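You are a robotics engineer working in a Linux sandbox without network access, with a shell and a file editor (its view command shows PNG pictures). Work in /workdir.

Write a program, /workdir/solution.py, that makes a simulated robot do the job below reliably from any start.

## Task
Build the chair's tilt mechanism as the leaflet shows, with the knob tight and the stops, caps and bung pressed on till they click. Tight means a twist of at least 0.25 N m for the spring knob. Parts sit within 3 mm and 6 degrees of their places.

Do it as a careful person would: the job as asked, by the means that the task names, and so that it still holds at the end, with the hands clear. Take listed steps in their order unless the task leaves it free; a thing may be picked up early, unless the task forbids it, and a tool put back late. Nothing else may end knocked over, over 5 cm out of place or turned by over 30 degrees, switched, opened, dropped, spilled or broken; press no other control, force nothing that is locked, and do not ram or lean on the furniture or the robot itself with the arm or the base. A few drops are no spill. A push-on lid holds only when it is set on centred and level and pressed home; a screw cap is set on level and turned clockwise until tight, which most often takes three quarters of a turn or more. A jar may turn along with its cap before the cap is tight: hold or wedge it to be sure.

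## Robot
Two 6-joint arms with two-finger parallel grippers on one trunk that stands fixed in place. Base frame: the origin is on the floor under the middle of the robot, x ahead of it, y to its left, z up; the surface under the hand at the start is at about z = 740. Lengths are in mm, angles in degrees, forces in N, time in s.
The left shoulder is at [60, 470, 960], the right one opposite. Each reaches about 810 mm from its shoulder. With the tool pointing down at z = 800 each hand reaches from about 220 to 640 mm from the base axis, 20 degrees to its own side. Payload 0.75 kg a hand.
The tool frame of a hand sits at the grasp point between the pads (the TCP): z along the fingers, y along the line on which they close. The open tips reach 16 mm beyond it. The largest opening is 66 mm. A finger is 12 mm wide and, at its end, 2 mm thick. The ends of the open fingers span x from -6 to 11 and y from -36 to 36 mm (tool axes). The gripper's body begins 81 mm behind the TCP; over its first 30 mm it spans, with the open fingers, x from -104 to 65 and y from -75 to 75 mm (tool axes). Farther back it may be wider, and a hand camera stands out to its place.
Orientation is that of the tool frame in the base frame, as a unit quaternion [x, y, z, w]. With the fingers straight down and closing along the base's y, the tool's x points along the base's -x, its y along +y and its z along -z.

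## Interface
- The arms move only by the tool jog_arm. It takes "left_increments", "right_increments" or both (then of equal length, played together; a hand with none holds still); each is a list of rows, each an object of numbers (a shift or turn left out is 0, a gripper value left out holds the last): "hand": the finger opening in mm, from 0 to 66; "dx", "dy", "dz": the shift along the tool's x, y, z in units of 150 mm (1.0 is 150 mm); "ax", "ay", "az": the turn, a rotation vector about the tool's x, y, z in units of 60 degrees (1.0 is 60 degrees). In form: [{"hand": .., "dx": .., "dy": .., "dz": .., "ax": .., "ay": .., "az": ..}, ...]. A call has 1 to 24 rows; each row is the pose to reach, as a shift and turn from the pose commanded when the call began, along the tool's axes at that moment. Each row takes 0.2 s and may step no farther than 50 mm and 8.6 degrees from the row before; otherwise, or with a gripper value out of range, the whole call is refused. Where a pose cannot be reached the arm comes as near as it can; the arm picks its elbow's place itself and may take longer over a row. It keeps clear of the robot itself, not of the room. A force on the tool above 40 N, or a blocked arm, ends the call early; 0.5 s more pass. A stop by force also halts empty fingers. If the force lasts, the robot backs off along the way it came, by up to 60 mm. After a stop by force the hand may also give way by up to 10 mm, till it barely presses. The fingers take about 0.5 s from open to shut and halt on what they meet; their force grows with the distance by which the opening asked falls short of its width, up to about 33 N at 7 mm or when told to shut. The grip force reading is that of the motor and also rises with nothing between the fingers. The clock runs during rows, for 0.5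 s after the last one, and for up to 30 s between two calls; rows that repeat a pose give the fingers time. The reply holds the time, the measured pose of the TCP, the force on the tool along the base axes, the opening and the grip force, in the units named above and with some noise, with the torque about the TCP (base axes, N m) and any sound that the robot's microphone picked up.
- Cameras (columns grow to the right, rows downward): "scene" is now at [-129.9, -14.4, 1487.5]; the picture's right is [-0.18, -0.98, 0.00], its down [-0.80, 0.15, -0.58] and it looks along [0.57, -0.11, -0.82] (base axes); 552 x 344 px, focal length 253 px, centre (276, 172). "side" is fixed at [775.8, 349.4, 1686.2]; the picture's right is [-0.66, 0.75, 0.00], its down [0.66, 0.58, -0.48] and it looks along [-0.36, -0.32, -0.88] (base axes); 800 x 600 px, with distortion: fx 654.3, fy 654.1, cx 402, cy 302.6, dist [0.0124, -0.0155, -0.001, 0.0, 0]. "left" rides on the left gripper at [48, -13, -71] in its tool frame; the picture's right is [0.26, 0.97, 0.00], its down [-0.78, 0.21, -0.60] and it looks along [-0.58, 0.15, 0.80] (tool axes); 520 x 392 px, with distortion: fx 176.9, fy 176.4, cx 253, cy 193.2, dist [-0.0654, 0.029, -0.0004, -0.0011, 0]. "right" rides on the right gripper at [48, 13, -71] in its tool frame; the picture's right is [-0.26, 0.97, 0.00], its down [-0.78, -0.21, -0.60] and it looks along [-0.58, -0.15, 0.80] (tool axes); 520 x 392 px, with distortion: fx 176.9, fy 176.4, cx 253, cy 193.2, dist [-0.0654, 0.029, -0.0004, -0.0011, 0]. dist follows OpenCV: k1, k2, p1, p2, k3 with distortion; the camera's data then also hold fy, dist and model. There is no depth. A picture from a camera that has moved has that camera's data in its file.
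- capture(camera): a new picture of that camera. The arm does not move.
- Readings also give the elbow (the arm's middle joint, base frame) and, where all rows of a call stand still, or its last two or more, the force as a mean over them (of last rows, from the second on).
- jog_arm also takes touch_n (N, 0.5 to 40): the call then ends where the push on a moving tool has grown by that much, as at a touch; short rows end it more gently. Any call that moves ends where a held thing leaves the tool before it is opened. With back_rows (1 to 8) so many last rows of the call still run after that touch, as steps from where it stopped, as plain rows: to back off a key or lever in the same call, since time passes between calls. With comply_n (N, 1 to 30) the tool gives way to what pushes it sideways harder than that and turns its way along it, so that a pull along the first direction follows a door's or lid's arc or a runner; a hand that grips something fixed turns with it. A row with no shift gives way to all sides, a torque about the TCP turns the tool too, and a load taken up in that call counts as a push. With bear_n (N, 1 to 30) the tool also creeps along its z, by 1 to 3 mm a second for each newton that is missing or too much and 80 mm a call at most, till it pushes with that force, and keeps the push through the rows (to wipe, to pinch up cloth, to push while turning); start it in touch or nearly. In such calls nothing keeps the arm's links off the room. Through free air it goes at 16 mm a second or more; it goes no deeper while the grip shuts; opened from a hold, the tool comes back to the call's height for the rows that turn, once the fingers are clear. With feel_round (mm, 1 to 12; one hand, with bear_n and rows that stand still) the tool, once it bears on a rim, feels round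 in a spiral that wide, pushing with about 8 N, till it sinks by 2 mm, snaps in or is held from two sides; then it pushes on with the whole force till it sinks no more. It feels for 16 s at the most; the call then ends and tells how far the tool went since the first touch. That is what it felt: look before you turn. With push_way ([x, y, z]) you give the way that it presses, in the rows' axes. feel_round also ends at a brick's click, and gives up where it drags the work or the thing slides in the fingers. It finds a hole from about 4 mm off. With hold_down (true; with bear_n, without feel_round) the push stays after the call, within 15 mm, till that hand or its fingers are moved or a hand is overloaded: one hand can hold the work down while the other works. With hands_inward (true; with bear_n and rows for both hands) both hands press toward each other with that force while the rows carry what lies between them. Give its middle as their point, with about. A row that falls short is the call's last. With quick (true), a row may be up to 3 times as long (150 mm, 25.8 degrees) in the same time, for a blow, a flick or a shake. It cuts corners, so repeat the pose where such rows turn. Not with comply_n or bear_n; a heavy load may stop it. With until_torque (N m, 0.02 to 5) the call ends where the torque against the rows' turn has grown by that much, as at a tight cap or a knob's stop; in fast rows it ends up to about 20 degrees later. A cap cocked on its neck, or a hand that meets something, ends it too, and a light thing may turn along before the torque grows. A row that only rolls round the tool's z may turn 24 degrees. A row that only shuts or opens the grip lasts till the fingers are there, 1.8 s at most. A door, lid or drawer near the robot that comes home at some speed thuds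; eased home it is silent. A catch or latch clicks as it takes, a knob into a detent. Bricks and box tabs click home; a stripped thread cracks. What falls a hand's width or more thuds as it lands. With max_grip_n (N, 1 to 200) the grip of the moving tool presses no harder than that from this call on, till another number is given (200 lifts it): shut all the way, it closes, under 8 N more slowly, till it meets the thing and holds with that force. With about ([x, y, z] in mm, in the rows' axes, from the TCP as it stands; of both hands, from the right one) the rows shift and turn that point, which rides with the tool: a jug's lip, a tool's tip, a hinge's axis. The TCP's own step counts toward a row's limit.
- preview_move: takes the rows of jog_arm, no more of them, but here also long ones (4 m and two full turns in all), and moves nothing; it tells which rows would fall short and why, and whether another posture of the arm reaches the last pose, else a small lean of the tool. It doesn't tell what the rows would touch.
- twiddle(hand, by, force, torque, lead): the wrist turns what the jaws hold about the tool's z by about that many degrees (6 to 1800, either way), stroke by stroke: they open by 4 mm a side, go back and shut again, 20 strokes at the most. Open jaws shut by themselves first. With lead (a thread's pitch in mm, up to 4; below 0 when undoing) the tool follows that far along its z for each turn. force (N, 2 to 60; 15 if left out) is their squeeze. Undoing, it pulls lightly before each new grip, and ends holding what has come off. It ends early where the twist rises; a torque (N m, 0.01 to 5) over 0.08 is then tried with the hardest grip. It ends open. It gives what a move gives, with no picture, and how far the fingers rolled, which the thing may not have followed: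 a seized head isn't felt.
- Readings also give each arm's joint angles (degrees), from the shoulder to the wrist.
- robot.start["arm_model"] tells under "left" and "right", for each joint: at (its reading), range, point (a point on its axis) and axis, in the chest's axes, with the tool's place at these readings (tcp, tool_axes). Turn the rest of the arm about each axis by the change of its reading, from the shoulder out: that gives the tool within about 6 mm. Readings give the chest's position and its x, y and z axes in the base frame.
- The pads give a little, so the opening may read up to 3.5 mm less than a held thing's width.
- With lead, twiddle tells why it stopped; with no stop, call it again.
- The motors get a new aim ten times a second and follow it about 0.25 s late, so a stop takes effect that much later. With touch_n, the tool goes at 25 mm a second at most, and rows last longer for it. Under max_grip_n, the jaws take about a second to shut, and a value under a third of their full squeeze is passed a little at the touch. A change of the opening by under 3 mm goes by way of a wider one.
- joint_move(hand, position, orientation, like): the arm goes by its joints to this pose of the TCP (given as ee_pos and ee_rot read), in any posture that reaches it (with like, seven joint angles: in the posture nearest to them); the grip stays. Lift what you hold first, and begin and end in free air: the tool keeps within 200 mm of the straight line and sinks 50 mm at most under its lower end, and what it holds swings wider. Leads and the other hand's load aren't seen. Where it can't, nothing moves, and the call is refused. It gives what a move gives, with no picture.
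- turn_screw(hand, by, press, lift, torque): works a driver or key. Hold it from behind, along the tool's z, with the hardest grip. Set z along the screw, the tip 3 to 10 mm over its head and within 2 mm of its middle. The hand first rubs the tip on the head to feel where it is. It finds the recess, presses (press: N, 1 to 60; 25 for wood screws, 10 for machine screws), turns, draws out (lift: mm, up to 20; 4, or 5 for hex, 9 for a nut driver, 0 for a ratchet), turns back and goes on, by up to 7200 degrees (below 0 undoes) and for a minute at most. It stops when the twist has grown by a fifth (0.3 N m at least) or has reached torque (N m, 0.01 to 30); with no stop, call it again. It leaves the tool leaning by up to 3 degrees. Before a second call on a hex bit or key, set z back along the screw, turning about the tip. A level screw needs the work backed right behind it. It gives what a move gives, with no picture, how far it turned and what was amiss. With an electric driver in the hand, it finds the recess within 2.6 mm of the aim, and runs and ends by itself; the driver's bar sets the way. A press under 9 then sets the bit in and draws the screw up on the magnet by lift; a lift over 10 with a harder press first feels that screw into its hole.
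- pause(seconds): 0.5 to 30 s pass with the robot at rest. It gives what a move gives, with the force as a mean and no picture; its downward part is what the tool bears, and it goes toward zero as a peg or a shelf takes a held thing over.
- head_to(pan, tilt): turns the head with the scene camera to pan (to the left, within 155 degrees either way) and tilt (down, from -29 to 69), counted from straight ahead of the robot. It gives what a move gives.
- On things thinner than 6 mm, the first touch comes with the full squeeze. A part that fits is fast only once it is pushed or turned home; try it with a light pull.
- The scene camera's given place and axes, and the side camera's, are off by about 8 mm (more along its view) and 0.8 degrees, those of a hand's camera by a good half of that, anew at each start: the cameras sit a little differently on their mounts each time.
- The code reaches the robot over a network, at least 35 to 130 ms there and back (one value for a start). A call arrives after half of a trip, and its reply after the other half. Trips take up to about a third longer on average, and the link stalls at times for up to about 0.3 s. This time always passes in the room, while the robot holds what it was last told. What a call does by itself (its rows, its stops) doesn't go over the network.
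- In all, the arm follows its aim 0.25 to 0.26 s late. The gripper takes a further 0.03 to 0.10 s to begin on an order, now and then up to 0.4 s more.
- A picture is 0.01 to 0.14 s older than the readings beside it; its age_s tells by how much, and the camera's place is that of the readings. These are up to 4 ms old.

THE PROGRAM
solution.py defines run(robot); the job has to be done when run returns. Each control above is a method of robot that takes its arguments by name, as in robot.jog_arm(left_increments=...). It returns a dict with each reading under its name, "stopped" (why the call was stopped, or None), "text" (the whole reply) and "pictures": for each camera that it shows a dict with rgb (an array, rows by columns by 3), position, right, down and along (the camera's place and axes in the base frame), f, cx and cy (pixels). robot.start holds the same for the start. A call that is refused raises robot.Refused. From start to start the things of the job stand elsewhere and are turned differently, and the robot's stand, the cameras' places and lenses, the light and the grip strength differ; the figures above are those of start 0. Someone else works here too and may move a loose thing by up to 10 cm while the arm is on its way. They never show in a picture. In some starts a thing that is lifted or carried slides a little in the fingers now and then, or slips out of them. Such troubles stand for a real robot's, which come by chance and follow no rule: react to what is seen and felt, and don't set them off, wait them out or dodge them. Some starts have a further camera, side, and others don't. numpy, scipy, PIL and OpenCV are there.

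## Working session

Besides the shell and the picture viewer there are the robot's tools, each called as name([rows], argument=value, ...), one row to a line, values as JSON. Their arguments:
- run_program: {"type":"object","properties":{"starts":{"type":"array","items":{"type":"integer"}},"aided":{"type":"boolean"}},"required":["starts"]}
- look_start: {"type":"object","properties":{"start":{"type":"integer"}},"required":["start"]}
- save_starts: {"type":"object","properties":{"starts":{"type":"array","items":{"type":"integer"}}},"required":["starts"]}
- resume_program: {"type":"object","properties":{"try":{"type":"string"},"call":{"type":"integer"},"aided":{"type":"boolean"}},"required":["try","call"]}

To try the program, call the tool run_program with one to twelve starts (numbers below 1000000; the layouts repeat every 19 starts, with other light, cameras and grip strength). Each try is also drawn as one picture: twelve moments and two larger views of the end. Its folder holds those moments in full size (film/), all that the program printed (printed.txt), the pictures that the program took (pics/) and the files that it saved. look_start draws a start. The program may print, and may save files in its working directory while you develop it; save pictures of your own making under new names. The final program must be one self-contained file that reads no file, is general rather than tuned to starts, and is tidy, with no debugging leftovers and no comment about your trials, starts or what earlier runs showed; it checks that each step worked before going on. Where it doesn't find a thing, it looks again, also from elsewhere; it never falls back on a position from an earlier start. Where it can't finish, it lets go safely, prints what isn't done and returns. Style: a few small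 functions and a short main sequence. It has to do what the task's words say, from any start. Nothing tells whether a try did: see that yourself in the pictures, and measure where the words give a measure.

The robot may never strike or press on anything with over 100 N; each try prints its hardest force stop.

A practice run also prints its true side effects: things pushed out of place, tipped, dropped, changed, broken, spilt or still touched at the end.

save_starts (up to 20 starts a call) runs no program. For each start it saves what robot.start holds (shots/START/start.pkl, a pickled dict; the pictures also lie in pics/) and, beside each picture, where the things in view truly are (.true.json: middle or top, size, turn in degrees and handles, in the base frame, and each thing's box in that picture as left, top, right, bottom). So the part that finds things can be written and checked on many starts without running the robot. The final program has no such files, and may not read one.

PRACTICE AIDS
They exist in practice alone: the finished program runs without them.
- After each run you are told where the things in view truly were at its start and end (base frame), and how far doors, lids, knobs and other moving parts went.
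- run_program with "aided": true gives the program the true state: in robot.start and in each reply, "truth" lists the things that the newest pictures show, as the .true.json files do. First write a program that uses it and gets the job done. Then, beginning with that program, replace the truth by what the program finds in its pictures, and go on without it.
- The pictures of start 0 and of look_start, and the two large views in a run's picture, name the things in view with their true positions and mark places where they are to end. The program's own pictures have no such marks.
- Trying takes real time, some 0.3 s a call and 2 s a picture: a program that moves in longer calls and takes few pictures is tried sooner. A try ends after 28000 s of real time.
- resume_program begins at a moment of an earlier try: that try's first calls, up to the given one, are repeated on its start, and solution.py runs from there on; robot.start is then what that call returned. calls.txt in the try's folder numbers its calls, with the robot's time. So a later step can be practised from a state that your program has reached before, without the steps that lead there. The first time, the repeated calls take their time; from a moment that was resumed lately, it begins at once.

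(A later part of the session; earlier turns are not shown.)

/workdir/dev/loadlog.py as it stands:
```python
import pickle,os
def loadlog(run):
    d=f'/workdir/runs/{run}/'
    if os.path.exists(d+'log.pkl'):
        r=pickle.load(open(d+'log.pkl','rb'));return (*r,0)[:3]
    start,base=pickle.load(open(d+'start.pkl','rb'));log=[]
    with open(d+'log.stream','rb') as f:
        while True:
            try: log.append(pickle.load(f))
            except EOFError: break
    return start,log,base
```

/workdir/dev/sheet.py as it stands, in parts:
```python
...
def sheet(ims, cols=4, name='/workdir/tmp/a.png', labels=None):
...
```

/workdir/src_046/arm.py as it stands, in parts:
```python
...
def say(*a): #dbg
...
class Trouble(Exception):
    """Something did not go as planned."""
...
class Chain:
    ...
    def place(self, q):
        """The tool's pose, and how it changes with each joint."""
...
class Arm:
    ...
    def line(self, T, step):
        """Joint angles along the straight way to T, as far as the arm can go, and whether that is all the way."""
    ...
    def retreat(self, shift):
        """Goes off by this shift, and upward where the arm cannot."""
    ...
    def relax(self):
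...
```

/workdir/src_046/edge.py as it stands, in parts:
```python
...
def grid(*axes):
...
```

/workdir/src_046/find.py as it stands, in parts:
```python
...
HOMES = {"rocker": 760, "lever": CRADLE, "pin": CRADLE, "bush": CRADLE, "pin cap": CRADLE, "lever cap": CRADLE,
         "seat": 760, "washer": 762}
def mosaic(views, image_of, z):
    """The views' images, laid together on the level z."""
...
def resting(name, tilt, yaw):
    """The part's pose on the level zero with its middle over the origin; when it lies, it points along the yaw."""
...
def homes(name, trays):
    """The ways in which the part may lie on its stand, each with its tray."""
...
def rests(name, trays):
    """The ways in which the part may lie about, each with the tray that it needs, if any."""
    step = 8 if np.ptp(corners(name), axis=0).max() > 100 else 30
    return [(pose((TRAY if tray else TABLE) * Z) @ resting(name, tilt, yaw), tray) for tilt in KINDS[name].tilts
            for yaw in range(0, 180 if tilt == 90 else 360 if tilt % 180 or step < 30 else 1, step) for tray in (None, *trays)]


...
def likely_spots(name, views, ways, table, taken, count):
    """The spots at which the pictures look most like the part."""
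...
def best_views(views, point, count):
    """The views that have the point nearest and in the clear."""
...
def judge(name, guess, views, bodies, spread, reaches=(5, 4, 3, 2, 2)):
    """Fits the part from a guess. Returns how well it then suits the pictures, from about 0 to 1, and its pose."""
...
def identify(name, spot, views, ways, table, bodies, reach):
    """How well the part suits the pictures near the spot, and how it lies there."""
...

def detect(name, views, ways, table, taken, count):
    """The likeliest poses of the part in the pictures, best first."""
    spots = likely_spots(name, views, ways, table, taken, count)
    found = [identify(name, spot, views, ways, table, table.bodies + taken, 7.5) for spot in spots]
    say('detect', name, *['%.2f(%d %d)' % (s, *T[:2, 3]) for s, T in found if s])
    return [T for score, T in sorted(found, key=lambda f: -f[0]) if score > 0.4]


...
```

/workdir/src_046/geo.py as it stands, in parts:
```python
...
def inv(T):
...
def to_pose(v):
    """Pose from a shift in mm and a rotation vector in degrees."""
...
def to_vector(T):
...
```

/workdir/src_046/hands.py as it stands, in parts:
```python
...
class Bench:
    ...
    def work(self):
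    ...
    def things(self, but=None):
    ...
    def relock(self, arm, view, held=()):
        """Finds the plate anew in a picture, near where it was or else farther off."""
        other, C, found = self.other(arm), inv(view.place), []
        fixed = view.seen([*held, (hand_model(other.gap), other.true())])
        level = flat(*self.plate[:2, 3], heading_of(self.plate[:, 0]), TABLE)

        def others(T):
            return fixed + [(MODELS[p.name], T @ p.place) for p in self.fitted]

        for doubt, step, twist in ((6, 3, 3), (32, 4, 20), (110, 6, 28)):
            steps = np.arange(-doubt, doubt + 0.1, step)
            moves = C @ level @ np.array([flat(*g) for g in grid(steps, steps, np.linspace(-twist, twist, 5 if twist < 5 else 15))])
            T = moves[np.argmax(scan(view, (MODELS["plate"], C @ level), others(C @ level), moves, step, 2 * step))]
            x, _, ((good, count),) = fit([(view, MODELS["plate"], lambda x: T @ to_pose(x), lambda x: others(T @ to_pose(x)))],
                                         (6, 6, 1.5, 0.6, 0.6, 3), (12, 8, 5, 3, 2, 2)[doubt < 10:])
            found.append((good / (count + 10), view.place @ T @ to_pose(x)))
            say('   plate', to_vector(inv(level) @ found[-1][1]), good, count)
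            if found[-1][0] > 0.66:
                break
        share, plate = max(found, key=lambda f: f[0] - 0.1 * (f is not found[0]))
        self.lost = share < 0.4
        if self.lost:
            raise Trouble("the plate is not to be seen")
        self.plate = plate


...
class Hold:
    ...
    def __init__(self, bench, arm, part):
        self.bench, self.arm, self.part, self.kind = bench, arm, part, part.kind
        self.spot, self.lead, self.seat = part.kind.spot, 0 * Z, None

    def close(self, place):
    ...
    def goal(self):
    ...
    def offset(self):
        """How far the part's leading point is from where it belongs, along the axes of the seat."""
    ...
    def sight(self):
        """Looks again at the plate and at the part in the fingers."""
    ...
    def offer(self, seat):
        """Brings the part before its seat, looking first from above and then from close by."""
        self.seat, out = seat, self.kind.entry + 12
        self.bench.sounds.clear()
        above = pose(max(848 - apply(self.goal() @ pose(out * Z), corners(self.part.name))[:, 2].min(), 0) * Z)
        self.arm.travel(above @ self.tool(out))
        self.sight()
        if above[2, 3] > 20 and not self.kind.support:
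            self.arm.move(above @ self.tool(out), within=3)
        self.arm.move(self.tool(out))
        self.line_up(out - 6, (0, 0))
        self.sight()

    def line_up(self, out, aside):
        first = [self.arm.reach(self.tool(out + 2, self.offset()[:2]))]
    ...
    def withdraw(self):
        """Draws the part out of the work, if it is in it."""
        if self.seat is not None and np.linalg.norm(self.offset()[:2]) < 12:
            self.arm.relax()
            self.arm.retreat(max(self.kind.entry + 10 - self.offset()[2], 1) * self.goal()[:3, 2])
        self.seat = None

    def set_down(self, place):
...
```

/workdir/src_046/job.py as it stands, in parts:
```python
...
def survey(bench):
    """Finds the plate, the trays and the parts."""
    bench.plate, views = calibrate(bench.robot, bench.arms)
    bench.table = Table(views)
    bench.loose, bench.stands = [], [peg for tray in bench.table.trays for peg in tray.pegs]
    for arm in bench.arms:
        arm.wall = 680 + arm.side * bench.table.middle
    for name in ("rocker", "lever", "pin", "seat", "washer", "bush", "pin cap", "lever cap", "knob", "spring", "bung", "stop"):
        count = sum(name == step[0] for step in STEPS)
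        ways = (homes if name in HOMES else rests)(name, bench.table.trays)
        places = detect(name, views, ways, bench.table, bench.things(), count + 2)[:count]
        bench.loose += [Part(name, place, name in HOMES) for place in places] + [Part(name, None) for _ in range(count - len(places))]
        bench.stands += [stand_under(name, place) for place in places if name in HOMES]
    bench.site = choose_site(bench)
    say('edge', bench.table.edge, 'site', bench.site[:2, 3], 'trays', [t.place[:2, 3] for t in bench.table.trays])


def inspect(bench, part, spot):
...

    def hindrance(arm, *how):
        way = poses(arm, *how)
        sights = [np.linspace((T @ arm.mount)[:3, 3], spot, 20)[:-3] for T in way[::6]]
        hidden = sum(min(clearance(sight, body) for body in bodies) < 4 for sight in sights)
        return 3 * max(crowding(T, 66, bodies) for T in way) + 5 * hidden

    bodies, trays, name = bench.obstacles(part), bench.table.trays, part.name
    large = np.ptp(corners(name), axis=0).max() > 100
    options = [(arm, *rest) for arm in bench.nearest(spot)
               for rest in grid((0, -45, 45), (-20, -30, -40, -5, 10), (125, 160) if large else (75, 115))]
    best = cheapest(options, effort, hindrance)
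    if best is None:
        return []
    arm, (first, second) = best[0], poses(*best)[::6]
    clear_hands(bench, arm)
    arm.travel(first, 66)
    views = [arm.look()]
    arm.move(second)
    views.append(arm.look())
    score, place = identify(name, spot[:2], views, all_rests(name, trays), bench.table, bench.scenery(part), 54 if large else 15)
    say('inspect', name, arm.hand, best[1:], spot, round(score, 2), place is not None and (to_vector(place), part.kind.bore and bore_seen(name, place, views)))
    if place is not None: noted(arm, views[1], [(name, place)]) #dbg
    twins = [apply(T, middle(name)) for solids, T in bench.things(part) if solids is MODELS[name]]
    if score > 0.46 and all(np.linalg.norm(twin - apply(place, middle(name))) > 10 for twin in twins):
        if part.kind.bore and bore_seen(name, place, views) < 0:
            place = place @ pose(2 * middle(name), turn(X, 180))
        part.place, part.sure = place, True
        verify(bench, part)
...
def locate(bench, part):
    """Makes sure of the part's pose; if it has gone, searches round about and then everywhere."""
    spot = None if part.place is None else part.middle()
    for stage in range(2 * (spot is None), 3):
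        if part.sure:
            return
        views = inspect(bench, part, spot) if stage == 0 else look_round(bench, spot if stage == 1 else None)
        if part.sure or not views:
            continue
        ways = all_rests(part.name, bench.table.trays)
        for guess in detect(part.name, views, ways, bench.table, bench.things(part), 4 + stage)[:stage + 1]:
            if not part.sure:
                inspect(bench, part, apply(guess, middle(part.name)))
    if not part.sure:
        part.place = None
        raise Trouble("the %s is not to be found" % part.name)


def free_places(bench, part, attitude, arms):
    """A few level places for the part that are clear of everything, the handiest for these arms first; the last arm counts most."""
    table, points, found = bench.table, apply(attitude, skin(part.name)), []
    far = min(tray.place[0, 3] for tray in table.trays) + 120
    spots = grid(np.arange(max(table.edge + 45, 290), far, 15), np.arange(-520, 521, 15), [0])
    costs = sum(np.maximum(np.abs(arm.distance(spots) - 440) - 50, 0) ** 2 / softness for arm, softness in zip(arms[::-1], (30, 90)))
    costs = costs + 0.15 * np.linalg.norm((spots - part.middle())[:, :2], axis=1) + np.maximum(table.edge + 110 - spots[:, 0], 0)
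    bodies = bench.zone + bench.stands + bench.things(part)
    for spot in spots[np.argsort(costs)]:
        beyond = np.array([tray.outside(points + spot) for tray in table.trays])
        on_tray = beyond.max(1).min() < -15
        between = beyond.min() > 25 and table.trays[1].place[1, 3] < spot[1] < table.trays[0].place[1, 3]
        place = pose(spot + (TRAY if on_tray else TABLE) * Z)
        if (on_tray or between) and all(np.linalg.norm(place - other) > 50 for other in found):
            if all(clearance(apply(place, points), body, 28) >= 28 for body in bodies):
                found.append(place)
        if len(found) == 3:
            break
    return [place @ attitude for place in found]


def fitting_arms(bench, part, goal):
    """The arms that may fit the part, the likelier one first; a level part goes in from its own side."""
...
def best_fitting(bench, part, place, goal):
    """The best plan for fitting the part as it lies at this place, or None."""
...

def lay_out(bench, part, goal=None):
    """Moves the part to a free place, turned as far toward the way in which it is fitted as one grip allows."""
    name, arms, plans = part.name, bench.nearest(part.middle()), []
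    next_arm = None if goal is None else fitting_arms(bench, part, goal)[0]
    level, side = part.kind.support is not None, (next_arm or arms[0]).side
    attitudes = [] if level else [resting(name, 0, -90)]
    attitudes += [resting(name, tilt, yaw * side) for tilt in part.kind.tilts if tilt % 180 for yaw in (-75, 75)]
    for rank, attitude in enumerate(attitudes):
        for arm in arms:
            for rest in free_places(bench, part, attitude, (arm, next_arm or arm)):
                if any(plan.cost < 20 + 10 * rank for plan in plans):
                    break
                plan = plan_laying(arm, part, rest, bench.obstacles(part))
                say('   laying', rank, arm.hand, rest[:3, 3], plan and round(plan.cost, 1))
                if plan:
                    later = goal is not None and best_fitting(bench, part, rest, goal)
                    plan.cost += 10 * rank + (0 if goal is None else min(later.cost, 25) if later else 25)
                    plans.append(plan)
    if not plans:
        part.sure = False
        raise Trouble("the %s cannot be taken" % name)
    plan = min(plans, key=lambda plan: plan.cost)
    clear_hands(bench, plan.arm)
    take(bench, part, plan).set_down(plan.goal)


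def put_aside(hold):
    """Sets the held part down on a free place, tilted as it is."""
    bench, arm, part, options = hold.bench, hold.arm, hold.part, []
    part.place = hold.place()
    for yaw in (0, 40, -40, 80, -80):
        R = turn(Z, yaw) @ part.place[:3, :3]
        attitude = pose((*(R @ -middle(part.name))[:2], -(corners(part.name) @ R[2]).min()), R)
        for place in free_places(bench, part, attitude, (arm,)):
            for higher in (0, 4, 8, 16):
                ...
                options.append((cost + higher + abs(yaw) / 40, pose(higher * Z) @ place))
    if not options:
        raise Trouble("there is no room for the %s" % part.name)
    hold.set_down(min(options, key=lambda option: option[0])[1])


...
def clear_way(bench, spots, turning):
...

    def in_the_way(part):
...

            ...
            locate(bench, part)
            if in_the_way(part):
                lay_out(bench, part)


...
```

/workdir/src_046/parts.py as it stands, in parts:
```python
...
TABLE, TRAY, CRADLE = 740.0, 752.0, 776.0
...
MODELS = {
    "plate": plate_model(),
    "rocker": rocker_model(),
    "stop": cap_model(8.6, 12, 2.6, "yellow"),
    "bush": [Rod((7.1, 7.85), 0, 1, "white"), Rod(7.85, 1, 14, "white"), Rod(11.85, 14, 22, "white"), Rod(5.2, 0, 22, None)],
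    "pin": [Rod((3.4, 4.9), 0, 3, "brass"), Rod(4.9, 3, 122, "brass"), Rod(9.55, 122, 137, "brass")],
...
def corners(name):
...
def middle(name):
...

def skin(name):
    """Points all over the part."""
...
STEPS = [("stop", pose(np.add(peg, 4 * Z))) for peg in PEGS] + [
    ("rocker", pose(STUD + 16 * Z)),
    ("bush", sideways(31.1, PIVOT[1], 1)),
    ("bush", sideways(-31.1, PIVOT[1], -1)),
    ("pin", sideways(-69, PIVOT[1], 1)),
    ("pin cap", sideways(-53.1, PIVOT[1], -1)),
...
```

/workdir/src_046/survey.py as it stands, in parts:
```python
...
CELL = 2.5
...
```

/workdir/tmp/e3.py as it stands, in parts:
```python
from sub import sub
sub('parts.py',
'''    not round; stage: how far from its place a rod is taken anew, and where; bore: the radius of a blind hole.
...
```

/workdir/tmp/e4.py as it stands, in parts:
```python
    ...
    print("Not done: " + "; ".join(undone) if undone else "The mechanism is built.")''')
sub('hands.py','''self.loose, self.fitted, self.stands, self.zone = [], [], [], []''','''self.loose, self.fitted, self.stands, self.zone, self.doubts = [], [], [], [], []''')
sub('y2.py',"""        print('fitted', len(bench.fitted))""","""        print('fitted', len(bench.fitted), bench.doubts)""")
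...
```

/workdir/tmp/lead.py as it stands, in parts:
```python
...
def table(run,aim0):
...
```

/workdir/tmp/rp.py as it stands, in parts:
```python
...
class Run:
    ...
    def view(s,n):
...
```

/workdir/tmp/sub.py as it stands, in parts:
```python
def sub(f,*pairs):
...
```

View /workdir/tmp/a.png

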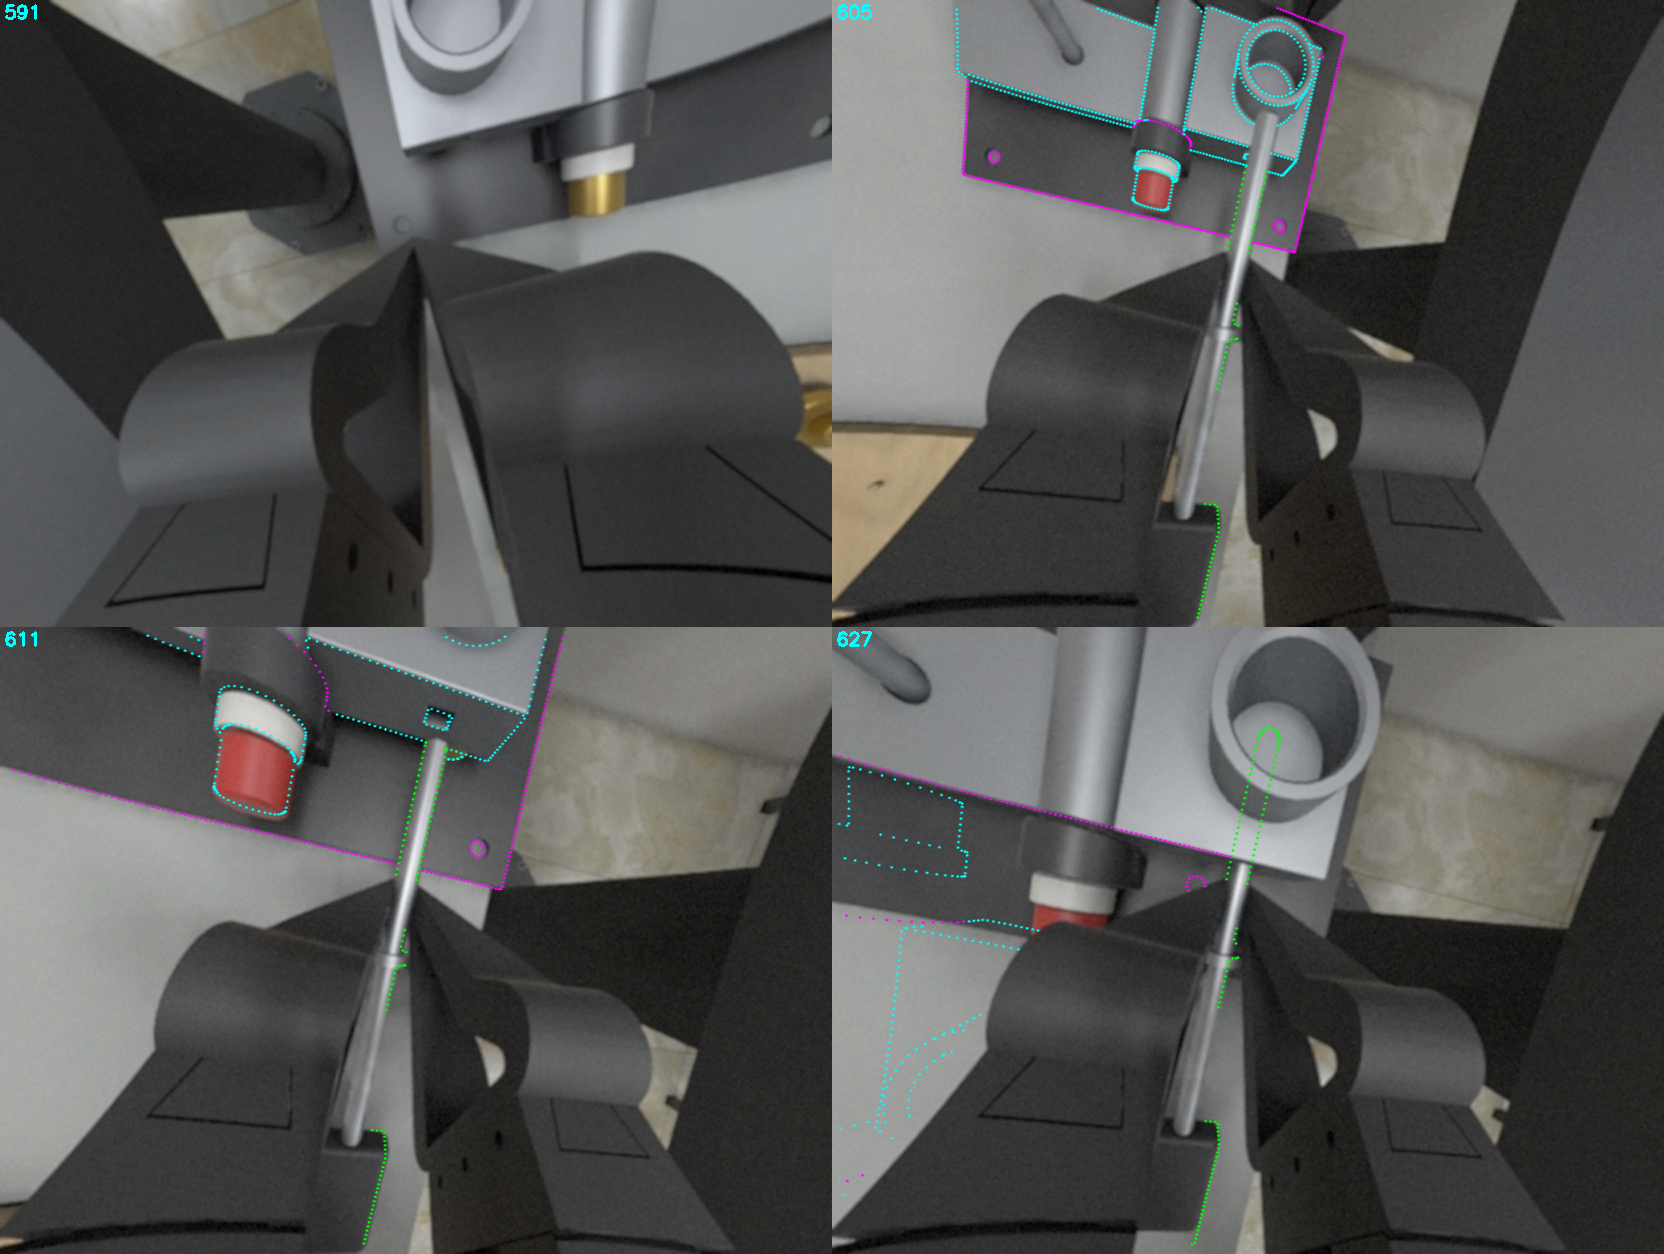

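```bash
cd /workdir; grep -n -E '^(=====|take knob|inspect knob|plans knob|TROUBLE|   laying|   true|   grasp|detect knob|recover)' runs/046_start113/out.txt | awk '/===== 13/{f=1} f' | cut -c1-190 | head -70
```

```text
725:===== 13 fit_part #914
726:inspect knob right (0, -5, 75) [ 299.7 -300.   758.4] 0.79 (array([ 302.3, -303.4,  748.8,  -11.8,  -15.8,  -89.1]), 0.3193993813958167)
727:   true [-7.4 -0.4  1.6] tilt 19 18
728:   laying 0 right [ 455. -340.  752.] 0.3
729:plans knob [('right', 0.4), None]
730:take knob right 0.7 [ 301.6 -298.4  764.6] [   1.2    0.2   29.9   12.  -169.6    1.1]
734:   true [-7.1 -3.1 -0.6] tilt 19 18
735:   grasp [ 0.8 -0.2  0.6  0.1  0.   0.2] 46.5
736:inspect knob right (0, -5, 75) [ 458.1 -347.4  768.3] 0.8 (array([ 458.3, -337.1,  761.3,   35.8,  -16.7,  174.9]), 0.14703799957364364)
737:   true [-6.3 -3.2  0.2] tilt 24 25
738:   laying 0 right [ 470. -340.  752.] 0.3
739:plans knob [('right', 0.4), None]
740:take knob right 0.7 [ 464.7 -340.2  776.2] [   4.1   -1.9   28.4  -30.1 -137.3  -10.9]
744:   true [-7.  -3.7 -1.7] tilt 24 26
745:   grasp [ 1.4 -1.   0.9  0.2  0.   0. ] 46.8
746:inspect knob right (0, -20, 75) [ 473.2 -338.6  775.2] 0.83 (array([ 470.7, -339. ,  758. ,  -11.4,    8.7, -135. ]), 0.2593682587795446)
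747:   true [-8.2 -2.8  2.2] tilt 11 11
748:   laying 0 right [ 470. -340.  752.] 0.3
749:plans knob [('right', 0.4), None]
750:take knob right 0.7 [ 473.8 -339.8  774.2] [ -1.2   2.1  29.6 145.8 -83.8  25.7]
754:   true [-7.1 -3.4  0.8] tilt 11 11
755:   grasp [-0.5  0.7 -0.4  0.2 -0.2  0. ] 46.8
756:inspect knob right (0, -20, 75) [ 471.8 -341.3  775.8] 0.83 (array([ 470.4, -339.8,  757.3,  -18.5,   -0.3, -179. ]), 0.25320099212434183)
757:   true [-7.2 -2.8  1.4] tilt 11 12
758:   laying 0 right [ 470. -340.  752.] 0.3
759:plans knob [('right', 0.4), None]
760:take knob right 0.7 [ 473.8 -339.8  773.4] [  0.    0.   30.  180.    1.3   0. ]
764:   true [-6.1 -3.8 -0.4] tilt 11 10
765:   grasp [ 0.7 -0.3  0.5 -0.   0.3  0.1] 46.5
766:TROUBLE the knob cannot be brought to its place #1008
768:===== 13 fit_part #1008
769:inspect knob right (0, -20, 75) [ 471.  -340.2  775.2] 0.88 (array([ 469.5, -340. ,  757.7,  -21.2,   -0.8, -178.7]), 0.24477051045521997)
770:   true [-6.7 -2.9  1.7] tilt 11 14
771:   laying 0 right [ 470. -340.  752.] 0.3
772:plans knob [('right', 0.4), None]
773:take knob right 0.7 [ 473.3 -339.9  773.7] [  0.    0.   30.  180.    3.4   0. ]
777:   true [-5.8 -3.5 -0.1] tilt 11 12
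778:   grasp [ 0.6 -0.9  0.6 -0.3  0.1  0.4] 46.5
779:inspect knob right (0, -20, 75) [ 469.9 -339.6  774.3] 0.85 (array([ 468. , -338.8,  757.7,  -15. ,    5.2, -134.8]), 0.20358564367556298)
780:   true [-7.4 -2.6  1.9] tilt 11 12
781:   laying 0 right [ 470. -340.  752.] 0.3
782:plans knob [('right', 0.4), None]
783:take knob right 0.7 [ 471.6 -338.6  773.9] [  0.    0.   30.  168.5 -63.4   0. ]
787:   true [-6.2 -3.6  0.1] tilt 11 11
788:   grasp [ 0.2 -0.8  0.4 -0.   0.2 -0.3] 46.8
789:inspect knob right (0, -20, 75) [ 471.2 -340.4  775.4] 0.86 (array([ 469.7, -339.5,  757.6,   18. ,   -0.5,  179.1]), 0.26097513738178063)
790:   true [-7.  -3.6  1.7] tilt 10 11
791:   laying 0 right [ 470. -340.  752.] 0.3
792:plans knob [('right', 0.4), None]
793:take knob right 0.7 [ 473.  -339.6  773.7] [ -2.4   0.1  29.6 177.   -2.2  31.2]
797:   true [-6.4 -3.9  0.1] tilt 10 12
798:   grasp [ 0.3 -0.3  1.4  0.  -0.   0.1] 46.8
799:inspect knob right (0, -20, 75) [ 470.6 -340.1  774.7] 0.84 (array([ 469. , -338.6,  757.7,  -18.4,   -0.6, -179. ]), 0.2157395046862448)
800:   true [-7.6 -2.5  1.9] tilt 11 12
801:   laying 0 right [ 470. -340.  752.] 0.3
802:plans knob [('right', 0.4), None]
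803:take knob right 0.7 [ 472.4 -338.5  773.9] [  0.    0.   30.  180.    2.7   0. ]
807:   true [-6.9 -3.2  0.6] tilt 11 9
808:   grasp [ 1.1  0.1  0.3 -0.   0.2  0. ] 46.5
809:TROUBLE the knob cannot be brought to its place #1094
811:===== 13 fit_part #1094
812:inspect knob right (0, -20, 75) [ 470.9 -339.5  774.7] 0.88 (array([ 469.2, -339.6,  757.4,  -19.1,   -0.4, -179. ]), 0.25925149161468986)
813:   true [-7.3 -3.5  1.5] tilt 11 12
814:   laying 0 right [ 470. -340.  752.] 0.3
815:plans knob [('right', 0.4), None]
816:take knob right 0.7 [ 472.7 -339.5  773.5] [  0.    0.   30.  180.    1.7   0. ]
820:   true [-5.9 -4.3 -0.1] tilt 11 13
821:   grasp [ 0.3  0.4 -0.1 -0.3  0.  -0.1] 47.0
822:TROUBLE the right arm was stopped: stopped in row 3 (right hand): the held thing left the tool; the commanded pose is now the measured one #1110
824:===== 13 fit_part #1110
```

```bash
cd /workdir; grep -E '^(detect|edge)' runs/046_start113/out.txt | cut -c1-150 | head -14; python show.py 046_start113 930-960; cd tmp; cat > t1.py <<'E'
from rp import *
r=Run('046_start113',914)
for s in r.b.stands: print(s[1][:3,3], s[0][0].ball)
print([to_vector(t.place) for t in r.b.table.trays])
E
python t1.py
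```

```text
detect rocker 0.74(562 255) 0.26(562 282) 0.30(562 231)
detect lever 0.73(319 115) 0.54(319 105) 0.73(319 116)
detect pin 0.75(291 -361) 0.58(294 -373) 0.53(289 -345)
detect seat 0.33(441 -337) 0.08(414 98) -0.01(280 -409)
detect washer 0.88(460 -477) 0.20(353 -349) 0.68(441 -338)
detect bush 0.72(366 -338) 0.83(393 182) 0.22(437 -321) 0.36(387 191)
detect pin cap 0.79(392 268) 0.42(392 276)
detect lever cap 0.81(378 -426)
detect knob 0.75(300 -300) 0.76(299 -300) 0.19(524 -199)
detect spring 0.88(529 -208) 0.25(525 -194) 0.13(511 -166)
detect bung 1.01(457 -589) 1.01(457 -591) 1.00(457 -589)
detect stop 0.75(371 30) 1.02(417 109) 0.80(666 219) 0.30(445 -342) 0.15(281 -368)
edge 220.0 site [ 425. -130.] trays [array([437.5, 215. ]), array([ 422.5, -410. ])]
detect seat 0.95(443 -336) -0.01(261 617) 0.95(443 -337) 0.11(445 -316) -0.03(303 612) 0.03(326 545)
943r 945r* 948r* 950r*
[437.5 215.  740. ] [30.  50.  15.5  4.7]
[437.5 215.  740. ] [ 30.  -15.   15.5   4.7]
[437.5 215.  740. ] [ 30.  -79.   15.5   4.7]
[ 422.5 -410.   740. ] [31.  -3.  15.5 11.6]
[ 422.5 -410.   740. ] [116.  -52.   15.5   6.2]
[562.2 255.6 762. ] [  0.  -39.   -4.   97.9]
[319.8 116.6 783. ] [-12.    0.  110.9  89.4]
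[ 291.7 -361.1  771.5] [-12.    0.   76.7  62.3]
[ 460.1 -477.5  766.1] [ 0.   0.  -5.  26.3]
[393.1 182.3 778.1] [-12.    0.   11.   20.2]
[ 366.5 -338.5  779.3] [-12.    0.   11.   20.2]
[392.7 268.7 778. ] [-12.    0.    9.   18.2]
[ 378.1 -426.   776.4] [-12.    0.    9.   17.1]
[array([437.5, 215. , 740. ,   0. ,   0. ,   0. ]), array([ 422.5, -410. ,  740. ,    0. ,    0. ,    7. ])]
```

```bash
cd /workdir/tmp; cat > t1.py <<'E'
from rp import *
r=Run('046_start113',1)
b=r.b
views=r.views(1,70)[:26]
print(len(views))
ways=homes('seat',b.table.trays)
taken=[(MODELS[p.name],p.place) for p in b.loose if p.name in('rocker','lever','pin')]+b.work()
spots=likely_spots('seat',views,ways,b.table,taken,3);print(spots)
for sp in spots[:1]:
    vs=best_views(views,np.r_[sp,766],3);print([(v.n,v.arm.hand,round(np.linalg.norm(v.place[:3,3]-np.r_[sp,766]))) for v in vs])
    for v in vs:
        print(identify('seat',sp,[v],ways,b.table,b.table.bodies+taken,7.5)[0], to_vector(identify('seat',sp,[v],ways,b.table,b.table.bodies+taken,7.5)[1]))
    s,T=identify('seat',sp,views,ways,b.table,b.table.bodies+taken,7.5);print(s,to_vector(T))
    print(judge('seat',T,vs,b.table.bodies+taken,(4,4,4,2.5,2.5,8))[0])
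E
OMP_NUM_THREADS=1 python t1.py; cd ..; grep -h '^detect' runs/046_start*/out.txt | awk '{n=$2; s=$3; if ($3=="cap") {n=n $3; s=$4}; split(s,a,"("); if (a[1]<0.62) print $0}' | cut -c1-130
```

```text
26
[array([ 445., -335.]), array([417.5, 107.5]), array([ 455., -315.])]
[(57, 'right', 250), (55, 'right', 264), (53, 'right', 274)]
0.39189565993845465 [ 443.6 -336.5  760.9   -0.2   -0.1    7. ]
0.2696233038293216 [ 441.5 -338.   760.    -0.1    0.1    7. ]
0.47291225107884644 [ 440.7 -338.1  759.7    0.2   -0.1    7. ]
0.3330130086553963 [ 442.  -337.8  762.1   -0.5    0.3    7. ]
0.3067769612746918
detect seat 0.33(441 -337) 0.08(414 98) -0.01(280 -409)
detect seat 0.61(509 -193) 0.04(507 357) -0.08(334 -323)
```

```bash
cd /workdir; grep -n -E '^(=====|take knob|inspect knob|plans knob|TROUBLE|   laying|   true|   grasp|detect knob|recover|edge|drag|spin|plate at)' runs/046_start103/out.txt | awk '/===== 0 fit/{f=1} /===== 1 fit/{f=0} /===== 13/{f=1} f' | cut -c1-170 | head -75
```

```text
20:===== 0 fit_part #60
21:plate at [425.5  67. ] 87
22:inspect knob right (0, -20, 75) [ 439.7 -126.2  758. ] 0.95 (array([ 439.7, -125.5,  741.5,    0.7,   -0.1,    0. ]), 0.24475329520147726)
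23:   true [0.7 4.3 2. ] tilt 0 1
24:   laying 0 right [572.5  95.  740. ] None
25:   laying 0 right [557.5 155.  740. ] None
26:   laying 0 left [557.5 170.  740. ] 5.8
27:take knob left 5.8 [ 439.7 -125.7  758. ] [ -2.2   3.9  28.4  71.6 124.  -26.1]
31:   true [ 2.4  4.1 -0.1] tilt 0 2
32:   grasp [-1.4  1.   0.8 -0.1 -0.1 -0.2] 47.9
34:   true [1.1 4.1 0.6] tilt 0 3
35:   laying 0 right [ 572.5 -325.   752. ] 0.2
40:   true [ 1.7  4.7 -1.6] tilt 0 1
41:   grasp [-1.7  0.   0.7  0.  -0.2 -0. ] 30.3
42:drag left [38.2, -10.0, 13.0, 90.0, 10.0] [ -12.5 -117.     0. ] 4.2
45:plate at [412.8 -46.6] 87
46:spin right 99 90
49:plate at [424.4 -41.9] 1
50:drag right [38.2, -10.0, 13.0, -90.0, 0.0] [-11.9 -68.3   0. ] 2.6
53:plate at [ 411.6 -111. ] 1
55:   true [-3.5  2.5 -0.2] tilt 0 2
61:   true [-3.3  2.9  1.3] tilt 0 2
62:   grasp [-0.4  0.1  1.1 -0.1 -0.2  0.1] 17.2
85:===== 0 secure #185
1215:===== 13 fit_part #1315
1216:inspect knob left (0, -20, 75) [558.6 167.7 757.5] 0.94 (array([556.8, 166.3, 740.1,  -0.4,   0.5,  -0. ]), 0.3166935915928428)
1217:   true [-2.   4.4  0.6] tilt 0 1
1218:plans knob [None, None]
1219:   laying 0 left [422.5  35.  740. ] 0.3
1220:plans knob [None, None]
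1221:   laying 0 left [317.5  95.  740. ] 0.2
1222:plans knob [None, None]
1223:   laying 0 left [377.5  95.  740. ] 0.2
1224:plans knob [None, None]
1225:   laying 0 right [422.5  35.  740. ] None
1226:   laying 0 right [317.5  95.  740. ] None
1227:   laying 0 right [377.5  95.  740. ] None
1228:take knob left 25.2 [557.  166.4 756.6] [  -3.9   -2.2   28.4 -154.8  -41.5  -56.3]
1232:   true [-2.1  6.  -0.4] tilt 0 1
1233:   grasp [ 0.5 -0.2 -0.4  0.1  0.2 -0.2] 46.9
1234:inspect knob left (0, -5, 75) [317.6  94.  756.9] 0.94 (array([317.2,  94.2, 741.5,   0.3,   0.3,   0. ]), 0.4186313775430093)
1235:   true [-0.7  2.1  2. ] tilt 0 0
1236:plans knob [None, None]
1237:   laying 0 left [317.5  95.  740. ] 0.3
1238:plans knob [None, None]
1239:   laying 0 left [422.5  35.  740. ] 0.3
1240:plans knob [None, None]
1241:   laying 0 left [377.5  95.  740. ] 0.3
1242:plans knob [None, None]
1243:   laying 0 right [422.5  35.  740. ] 0.5
1244:plans knob [None, None]
1245:   laying 0 right [317.5  95.  740. ] 0.3
1246:plans knob [None, None]
1247:   laying 0 right [377.5  95.  740. ] 0.7
1248:plans knob [None, None]
1249:take knob left 25.3 [317.3  94.1 758. ] [   1.7   -1.7   29.6  -61.7 -148.9  -10.9]
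1253:   true [-0.7  2.1  0.2] tilt 0 0
1254:   grasp [-0.1  0.7  0.1 -0.   0.2 -0.2] 47.9
1255:inspect knob left (0, -5, 75) [318.   94.6 756.1] 0.94 (array([318.4,  94.8, 741.1,  -0.9,  -0.9,   0. ]), 0.43928931827258844)
1256:   true [-0.9  2.   1.6] tilt 0 1
1257:plans knob [None, None]
1258:   laying 0 left [317.5  95.  740. ] 0.3
1259:plans knob [None, None]
1260:   laying 0 left [422.5  35.  740. ] 0.3
1261:plans knob [None, None]
1262:   laying 0 left [377.5  95.  740. ] 0.3
1263:plans knob [None, None]
1264:   laying 0 right [422.5  35.  740. ] 0.5
1265:plans knob [None, None]
1266:   laying 0 right [317.5  95.  740. ] 0.4
1267:plans knob [None, None]
1268:   laying 0 right [377.5  95.  740. ] 0.7
1269:plans knob [None, None]
1270:take knob left 25.3 [318.1  95.  757.6] [   1.7   -1.7   29.6  -61.7 -148.9  -10.9]
1274:   true [-0.6  1.7  0.2] tilt 0 1
```

```bash
cd /workdir/tmp; cat > t1.py <<'E'
from rp import *
from sheet import sheet
ims=[]
for run in ('046_start103','046_start113'):
    r=Run(run,1);views=r.views(1,70)[:26]
    m=np.dstack([mosaic(views,lambda v:v.rgb[...,c].astype(np.float32),TABLE) for c in range(3)]).astype(np.uint8)
    m=cv2.resize(m[::-1,::-1],None,fx=2,fy=2);mid=r.b.table.middle
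    for d in (-600,-500,500,600):
        x=int((720-(mid+d))/CELL*2);cv2.line(m,(x,0),(x,m.shape[0]),(255,0,0),1)
    ims.append(m)
sheet(ims,1)
E
OMP_NUM_THREADS=1 python t1.py
```

```text
(no output)
```

View /workdir/tmp/a.png

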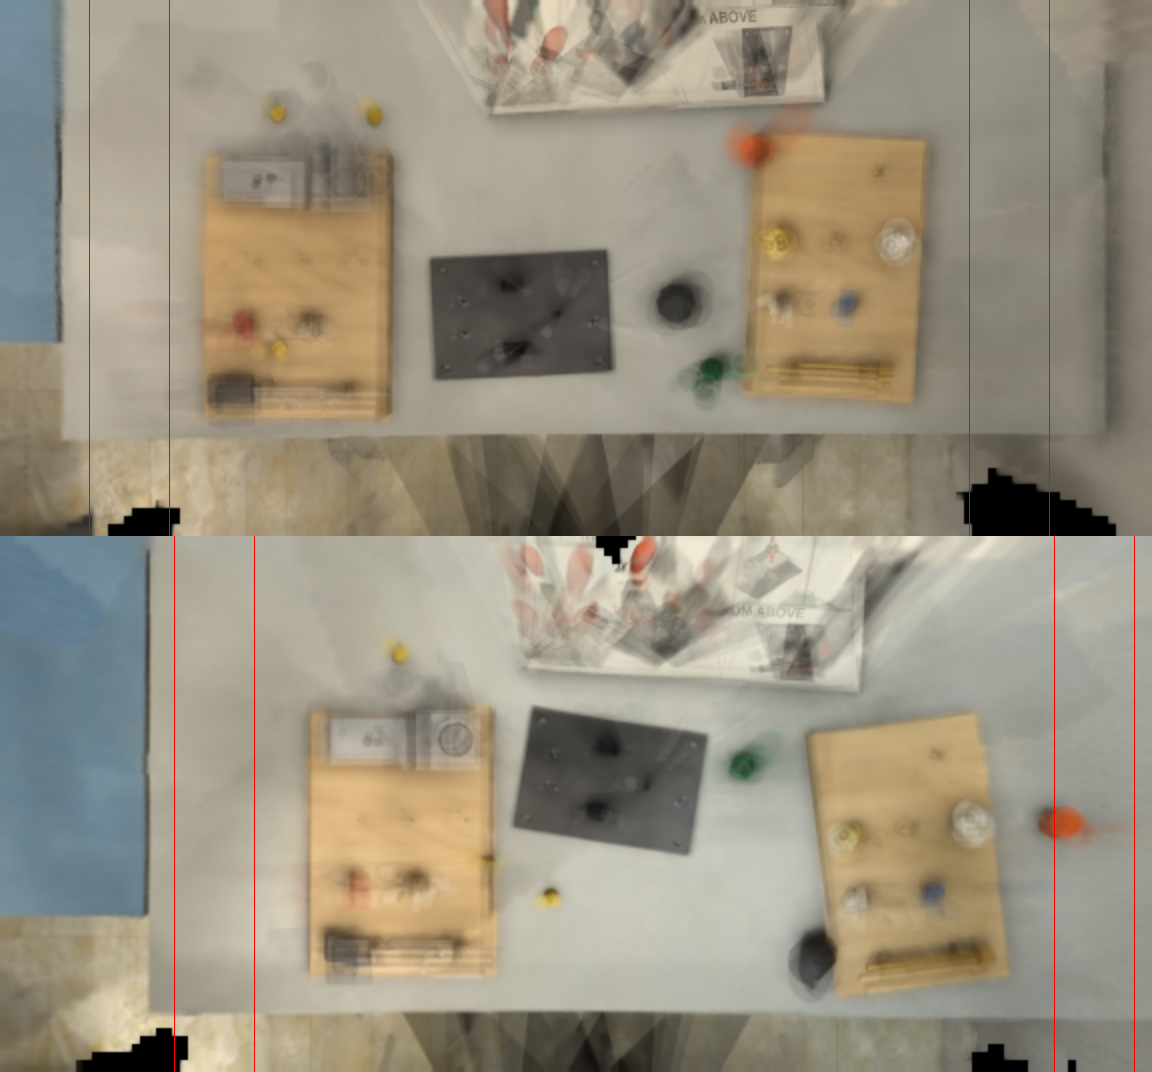

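```bash
cd /workdir/tmp; cat > e1.py <<'E'
from sub import sub
sub('job.py','''    spots = grid(np.arange(max(table.edge + 45, 290), far, 15), np.arange(-520, 521, 15), [0])
''','''    spots = grid(np.arange(max(table.edge + 45, 290), far, 15), table.middle + np.arange(-540, 541, 15), [0])
    spots = spots[np.linalg.norm((spots - part.middle())[:, :2], axis=1) > 45]
''',
'''        between = beyond.min() > 25 and table.trays[1].place[1, 3] < spot[1] < table.trays[0].place[1, 3]
''','',
'''        if (on_tray or between) and all(''','''        if (on_tray or beyond.min() > 25) and all(''',
'''        places = detect(name, views, ways, bench.table, bench.things(), count + 2)[:count]
''','''        places = detect(name, views, ways, bench.table, bench.things(), count + 2, 0.22 if name in HOMES else 0.4)[:count]
''','''bench.things(part), 4 + stage)[:stage + 1]''','''bench.things(part), 4 + stage, 0.35)[:stage + 1]''',
'''    """Sets the held part down on a free place, tilted as it is."""
    bench, arm, part, options = hold.bench, hold.arm, hold.part, []
    part.place = hold.place()
    for yaw in (0, 40, -40, 80, -80):
''','''    """Sets the held part down on a free place, tilted as it is; if it is long or there is none, where it came from."""
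    bench, arm, part, options = hold.bench, hold.arm, hold.part, [(25, hold.part.place)]
    part.place = hold.place()
    for yaw in () if long(part.name) else (0, 40, -40, 80, -80):
''','''    if not options:
        raise Trouble("there is no room for the %s" % part.name)
''','',
'''    large = np.ptp(corners(name), axis=0).max() > 100
''','','''(125, 160) if large else''','''(125, 160) if long(name) else''','''54 if large else 15''','''54 if long(name) else 15''',
'''            if in_the_way(part):
                lay_out(bench, part)
''','''            if in_the_way(part):
                lay_out(bench, part, bench.site @ dict(STEPS)[part.name])
''',
'''def lay_out(bench, part, goal=None):''','''def lay_out(bench, part, goal):''',
'''    next_arm = None if goal is None else fitting_arms(bench, part, goal)[0]
    level, side = part.kind.support is not None, (next_arm or arms[0]).side
    attitudes = [] if level else [resting(name, 0, -90)]
    attitudes += [resting(name, tilt, yaw * side) for''','''    fitter = fitting_arms(bench, part, goal)[0]
    attitudes = [] if part.kind.support else [resting(name, 0, -90)]
    attitudes += [resting(name, tilt, yaw * fitter.side) for''',
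'''(arm, next_arm or arm)''','''(arm, fitter)''',
'''                    later = goal is not None and best_fitting(bench, part, rest, goal)
                    plan.cost += 10 * rank + (0 if goal is None else min(later.cost, 25) if later else 25)
''','''                    later = best_fitting(bench, part, rest, goal)
                    plan.cost += 10 * rank + (min(later.cost, 25) if later else 25)
''')
sub('find.py','''def detect(name, views, ways, table, taken, count):
    """The likeliest poses of the part in the pictures, best first."""''','''def detect(name, views, ways, table, taken, count, least):
    """The poses of the part that suit the pictures at least so well, best first."""''','''if score > 0.4]''','''if score > least]''',
'''    step = 8 if np.ptp(corners(name), axis=0).max() > 100 else 30
''','''    step = 8 if long(name) else 30
''')
sub('parts.py','''def skin(name):''','''def long(name):
    return np.ptp(corners(name), axis=0).max() > 100


def skin(name):''')
sub('hands.py','''            found.append((good / (count + 10), view.place @ T @ to_pose(x)))
            say('   plate', to_vector(inv(level) @ found[-1][1]), good, count)
            if found[-1][0] > 0.66:
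                break
        share, plate = max(found, key=lambda f: f[0] - 0.1 * (f is not found[0]))
''','''            found.append((3 * good - count - 60 * (doubt > 10), good / (count + 10), view.place @ T @ to_pose(x)))
            say('   plate', to_vector(inv(level) @ found[-1][2]), good, count)
            if found[-1][1] > 0.66:
                break
        _, share, plate = max(found, key=lambda f: f[0])
''',
'''        self.spot, self.lead, self.seat = part.kind.spot, 0 * Z, None
''','''        self.spot, self.lead, self.seat, self.outside = part.kind.spot, 0 * Z, None, None
''','''        self.line_up(out - 6, (0, 0))
        self.sight()
''','''        self.line_up(out - 6, (0, 0))
        self.sight()
        self.outside = self.place()[:3, 3] + 4 * self.goal()[:3, 2]
''',
'''        if self.seat is not None and np.linalg.norm(self.offset()[:2]) < 12:
            self.arm.relax()
            self.arm.retreat(max(self.kind.entry + 10 - self.offset()[2], 1) * self.goal()[:3, 2])
        self.seat = None
''','''        if self.outside is not None:
            self.arm.relax()
            self.arm.retreat(self.outside - self.place()[:3, 3])
        self.outside = None
''')
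E
python e1.py; cd ..; python tmp/o.py 046_start96 4 5 2 | cut -c1-260 | head -60
```

```text
===== 4 fit_part #339
plate at [403.5 -47.2] 0
plans bush [('right', 5.6]
brace left ((-62, 18, 4, 270, 15
plate [-0.2 -0.8 0.7 0.1 0.2 0] 165 206
take bush right 5.6 [433.5 -189.4 776.8] [7.9 0 30.6 159.7 0 -83.1]
look [0.8 -0.5 0.3] 0.81
look [0 0 0.4] 0.86
second [0 0 0.2 -0.5 0.1 0.3] [183 197]
true [3.3 -1.9 1.3] tilt 91 92
grasp [-0.1 0.4 0.9 -0.2 0.1 -0.1] 22.5
plate [0.7 0.1 -0.5 0 -0.4 -0.3] 276 282
held [1.3 0.2 0.1 -0.1 0.1 0.1] [52 78] [0.6]
inhand [0.4 -0.2 0.5] 88 90
     L[-0.6 -0.5 19.7]
plate [-0.2 0.2 -0.7 0.2 -0.4 -0.1] 141 156
held [1.4 0.2 0.2 -0.1 0.1 0.1] [56 80] [0.7]
inhand [-0.7 0.2 0.6] 88 90
     L[-0.2 -0.3 15.8] u0[0.1 -0.6 13.4] u0[0.3 -0.4 12.6] u2[0.2 -0.4 12.5] u4[0.5 -0.3 12.1] u6[0.5 -0.2 12] L[-0.9 -0.2 16.2] u0[-0.5 0.2 14.5] u0[-0.4 -0.4 13.2] u2[-0.4 -0.4 13.1] u4[-0.4 -0.4 13.1] u6[-0.4 -0.4 12.9] L[0.5 0.6 15.7] u0[0.7 0.3 14] u0[1.1
plate [0.1 0 -0.7 0.1 -0.5 -0.1] 123 138
held [0.7 -0.2 0.1 -0.1 0 0.1] [22 40] [0.5]
inhand [0.6 -0.7 -0.5] 90 89
seen [-0.5 0.5 1.1] [] #387
plate [0.1 -0.1 -0.6 0 -0.4 0.1] 170 186
seated [-0.2 0.3 1.3 0 -0.1 0] [51 59] [0.8]
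TRUE bush [1.5 0.3 0] yaw -154.0 tilt 94 plate [398.0, -46.0] -93.0
===== 5 fit_part #391
plate at [402.9 -47.7] 0
plans bush [('left', 5.5]
brace right ((62, 40, 4, 180, 0
plate [-0.6 -0.2 0.2 0 -0.1 0.2] 139 154
take bush left 5.5 [451.1 332.4 774.9] [7.9 0 30.6 159.7 0 -83.1]
look [0.8 -1.3 0.7] 0.88
look [-0.7 0.2 0.8] 0.83
second [-0.5 0.9 2.5 0.3 0 0] [194 198]
true [5.5 -0.9 2] tilt 91 91
grasp [0.3 -0.3 0.2 -0.1 0 0] 22.2
plate [0.4 0.7 0.1 0 0.1 -0.1] 178 198
held [-0.2 -0.3 0.2 0 -0.1 -0.1] [53 58] [0.9]
inhand [-1.6 0.2 6.3] 87 89
     L[-0.6 -0.2 20.3]
plate [0.7 -0.8 1.1 0.1 0.1 0.2] 129 150
held [0 -0.2 0.2 0 -0.2 0] [76 80] [0.9]
inhand [-1.5 1 5.5] 88 90
     L[-0.1 -0.4 16.2] u0[0.2 0.8 15.3] u2[-0.1 0.9 15.3] u4[0 1 15.3] u6[-0.1 1.2 15.3] L[1.7 0.1 15.5] u0[1.8 0.8 15.2] u2[1.6 1 15.1] u4[1.6 1 15.1] u4[2.4 1 15.1] u5[2.7 1.1 15] u6[2 1.4 15.2] L[-1.1 0.1 15.9] u0[-1.5 0.7 15.2] u2[-1.7 0.8 15.2] u4[-1.7 0.
TROUBLE the bush does not go in #509
===== 5 fit_part #509
recover bush 22.2 [394.6 -1.7 770.4]
plate at [402.6 -48.1] 0
inspect bush left (0, -20, 75 [431.6 137 757.2] 0.64 ([430.6, 120.6, 749.8, -65.1, -59.4, -77.8], False
true [4.6 -2.7 0.8] tilt 74 80
plans bush [('left', 6.1]
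brace right ((62, 40, 4, 180, 0
plate [-0.8 0 0.3 0 -0.1 0.1] 137 151
take bush left 6.1 [431.6 131.3 751.8] [7.9 0 30.6 -159.6 0.1 83.1]
look [0 0.2 -0.1] 0.67
look [-0.1 0.1 -0.1] 0.56
second [0 0 -0.1 0.3 0 0.7] [136 198]
true [4.5 -2.4 0.6] tilt 74 79
grasp [0.4 -1.6 0.5 -0.1 0.2 -0.2] 22.2
```

```bash
cd /workdir; python show.py 046_start96 391-430
```

```text
391r* 397r 402l* 405l* 413l* 417l*
```

```bash
cd /workdir; python show.py 046_start96 402,405,413,417 2.6 0,240,100,420; python tmp/calls.py 046_start96 402 418 bush | cut -c1-200
```

```text
402 capture left [('pivot bush', [446.0, 333.0, 776.0]), ('pivot bush', [386.0, -89.0, 770.0])]
403 672.0 l 3 35.7 [450.8 365.4 806.7] gap 36.0 F [-6.5  0.5  2.5] []
404 673.0 l 2 35.7 [450.6 366.5 808.1] gap 36.0 F [ 3.7 -1.2 -4.2] []
405 capture left [('pivot bush', [446.0, 333.0, 776.0]), ('pivot bush', [386.0, -89.0, 770.0])]
406 674.2 l 2 35.7 [449.3 356.8 794.6] gap 36.0 F [1.1 0.5 2.8] []
407 675.6 l 4  [449.3 351.2 785.6] gap 36.0 F [-5.7  0.1  2.6] []
408 676.6 l 2  [449.5 350.2 786. ] gap 36.0 F [ 3.4 -0.2 -3.2] []
409 677.6 l 1 0.0 [449.5 349.6 786.7] gap 22.2 F [ 4.1  1.1 -0.4] []
410 678.6 l 2  [449.5 349.6 786.8] gap 22.2 F [4.1 0.4 0.5] []
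411 680.5 l 6  [450.5 350.  823. ] gap 22.2 F [-0.5  1.6 -4.1] []
412 684.1 l 15  [391.2  45.1 858.8] gap 22.2 F [ 1.6 -1.5  3.1] []
413 capture left [('pivot bush', [390.0, 23.0, 846.0]), ('pivot bush', [386.0, -89.0, 770.0])]
414 685.8 l 4  [393.7  42.5 776. ] gap 22.2 F [-3.5  2.3  3.2] []
415 687.6 l 6  [393.1  37.1 775.1] gap 22.2 F [-5.   4.6  1.5] []
416 689.2 l 5  [391.8  36.4 776.3] gap 22.2 F [-5.   4.   2.5] []
417 capture left [('pivot bush', [391.0, 16.0, 763.0]), ('pivot bush', [386.0, -89.0, 770.0])]
418 691.2 l 6  [390.4  31.8 777.6] gap 22.2 F [-5.   5.1  1.9] []
```

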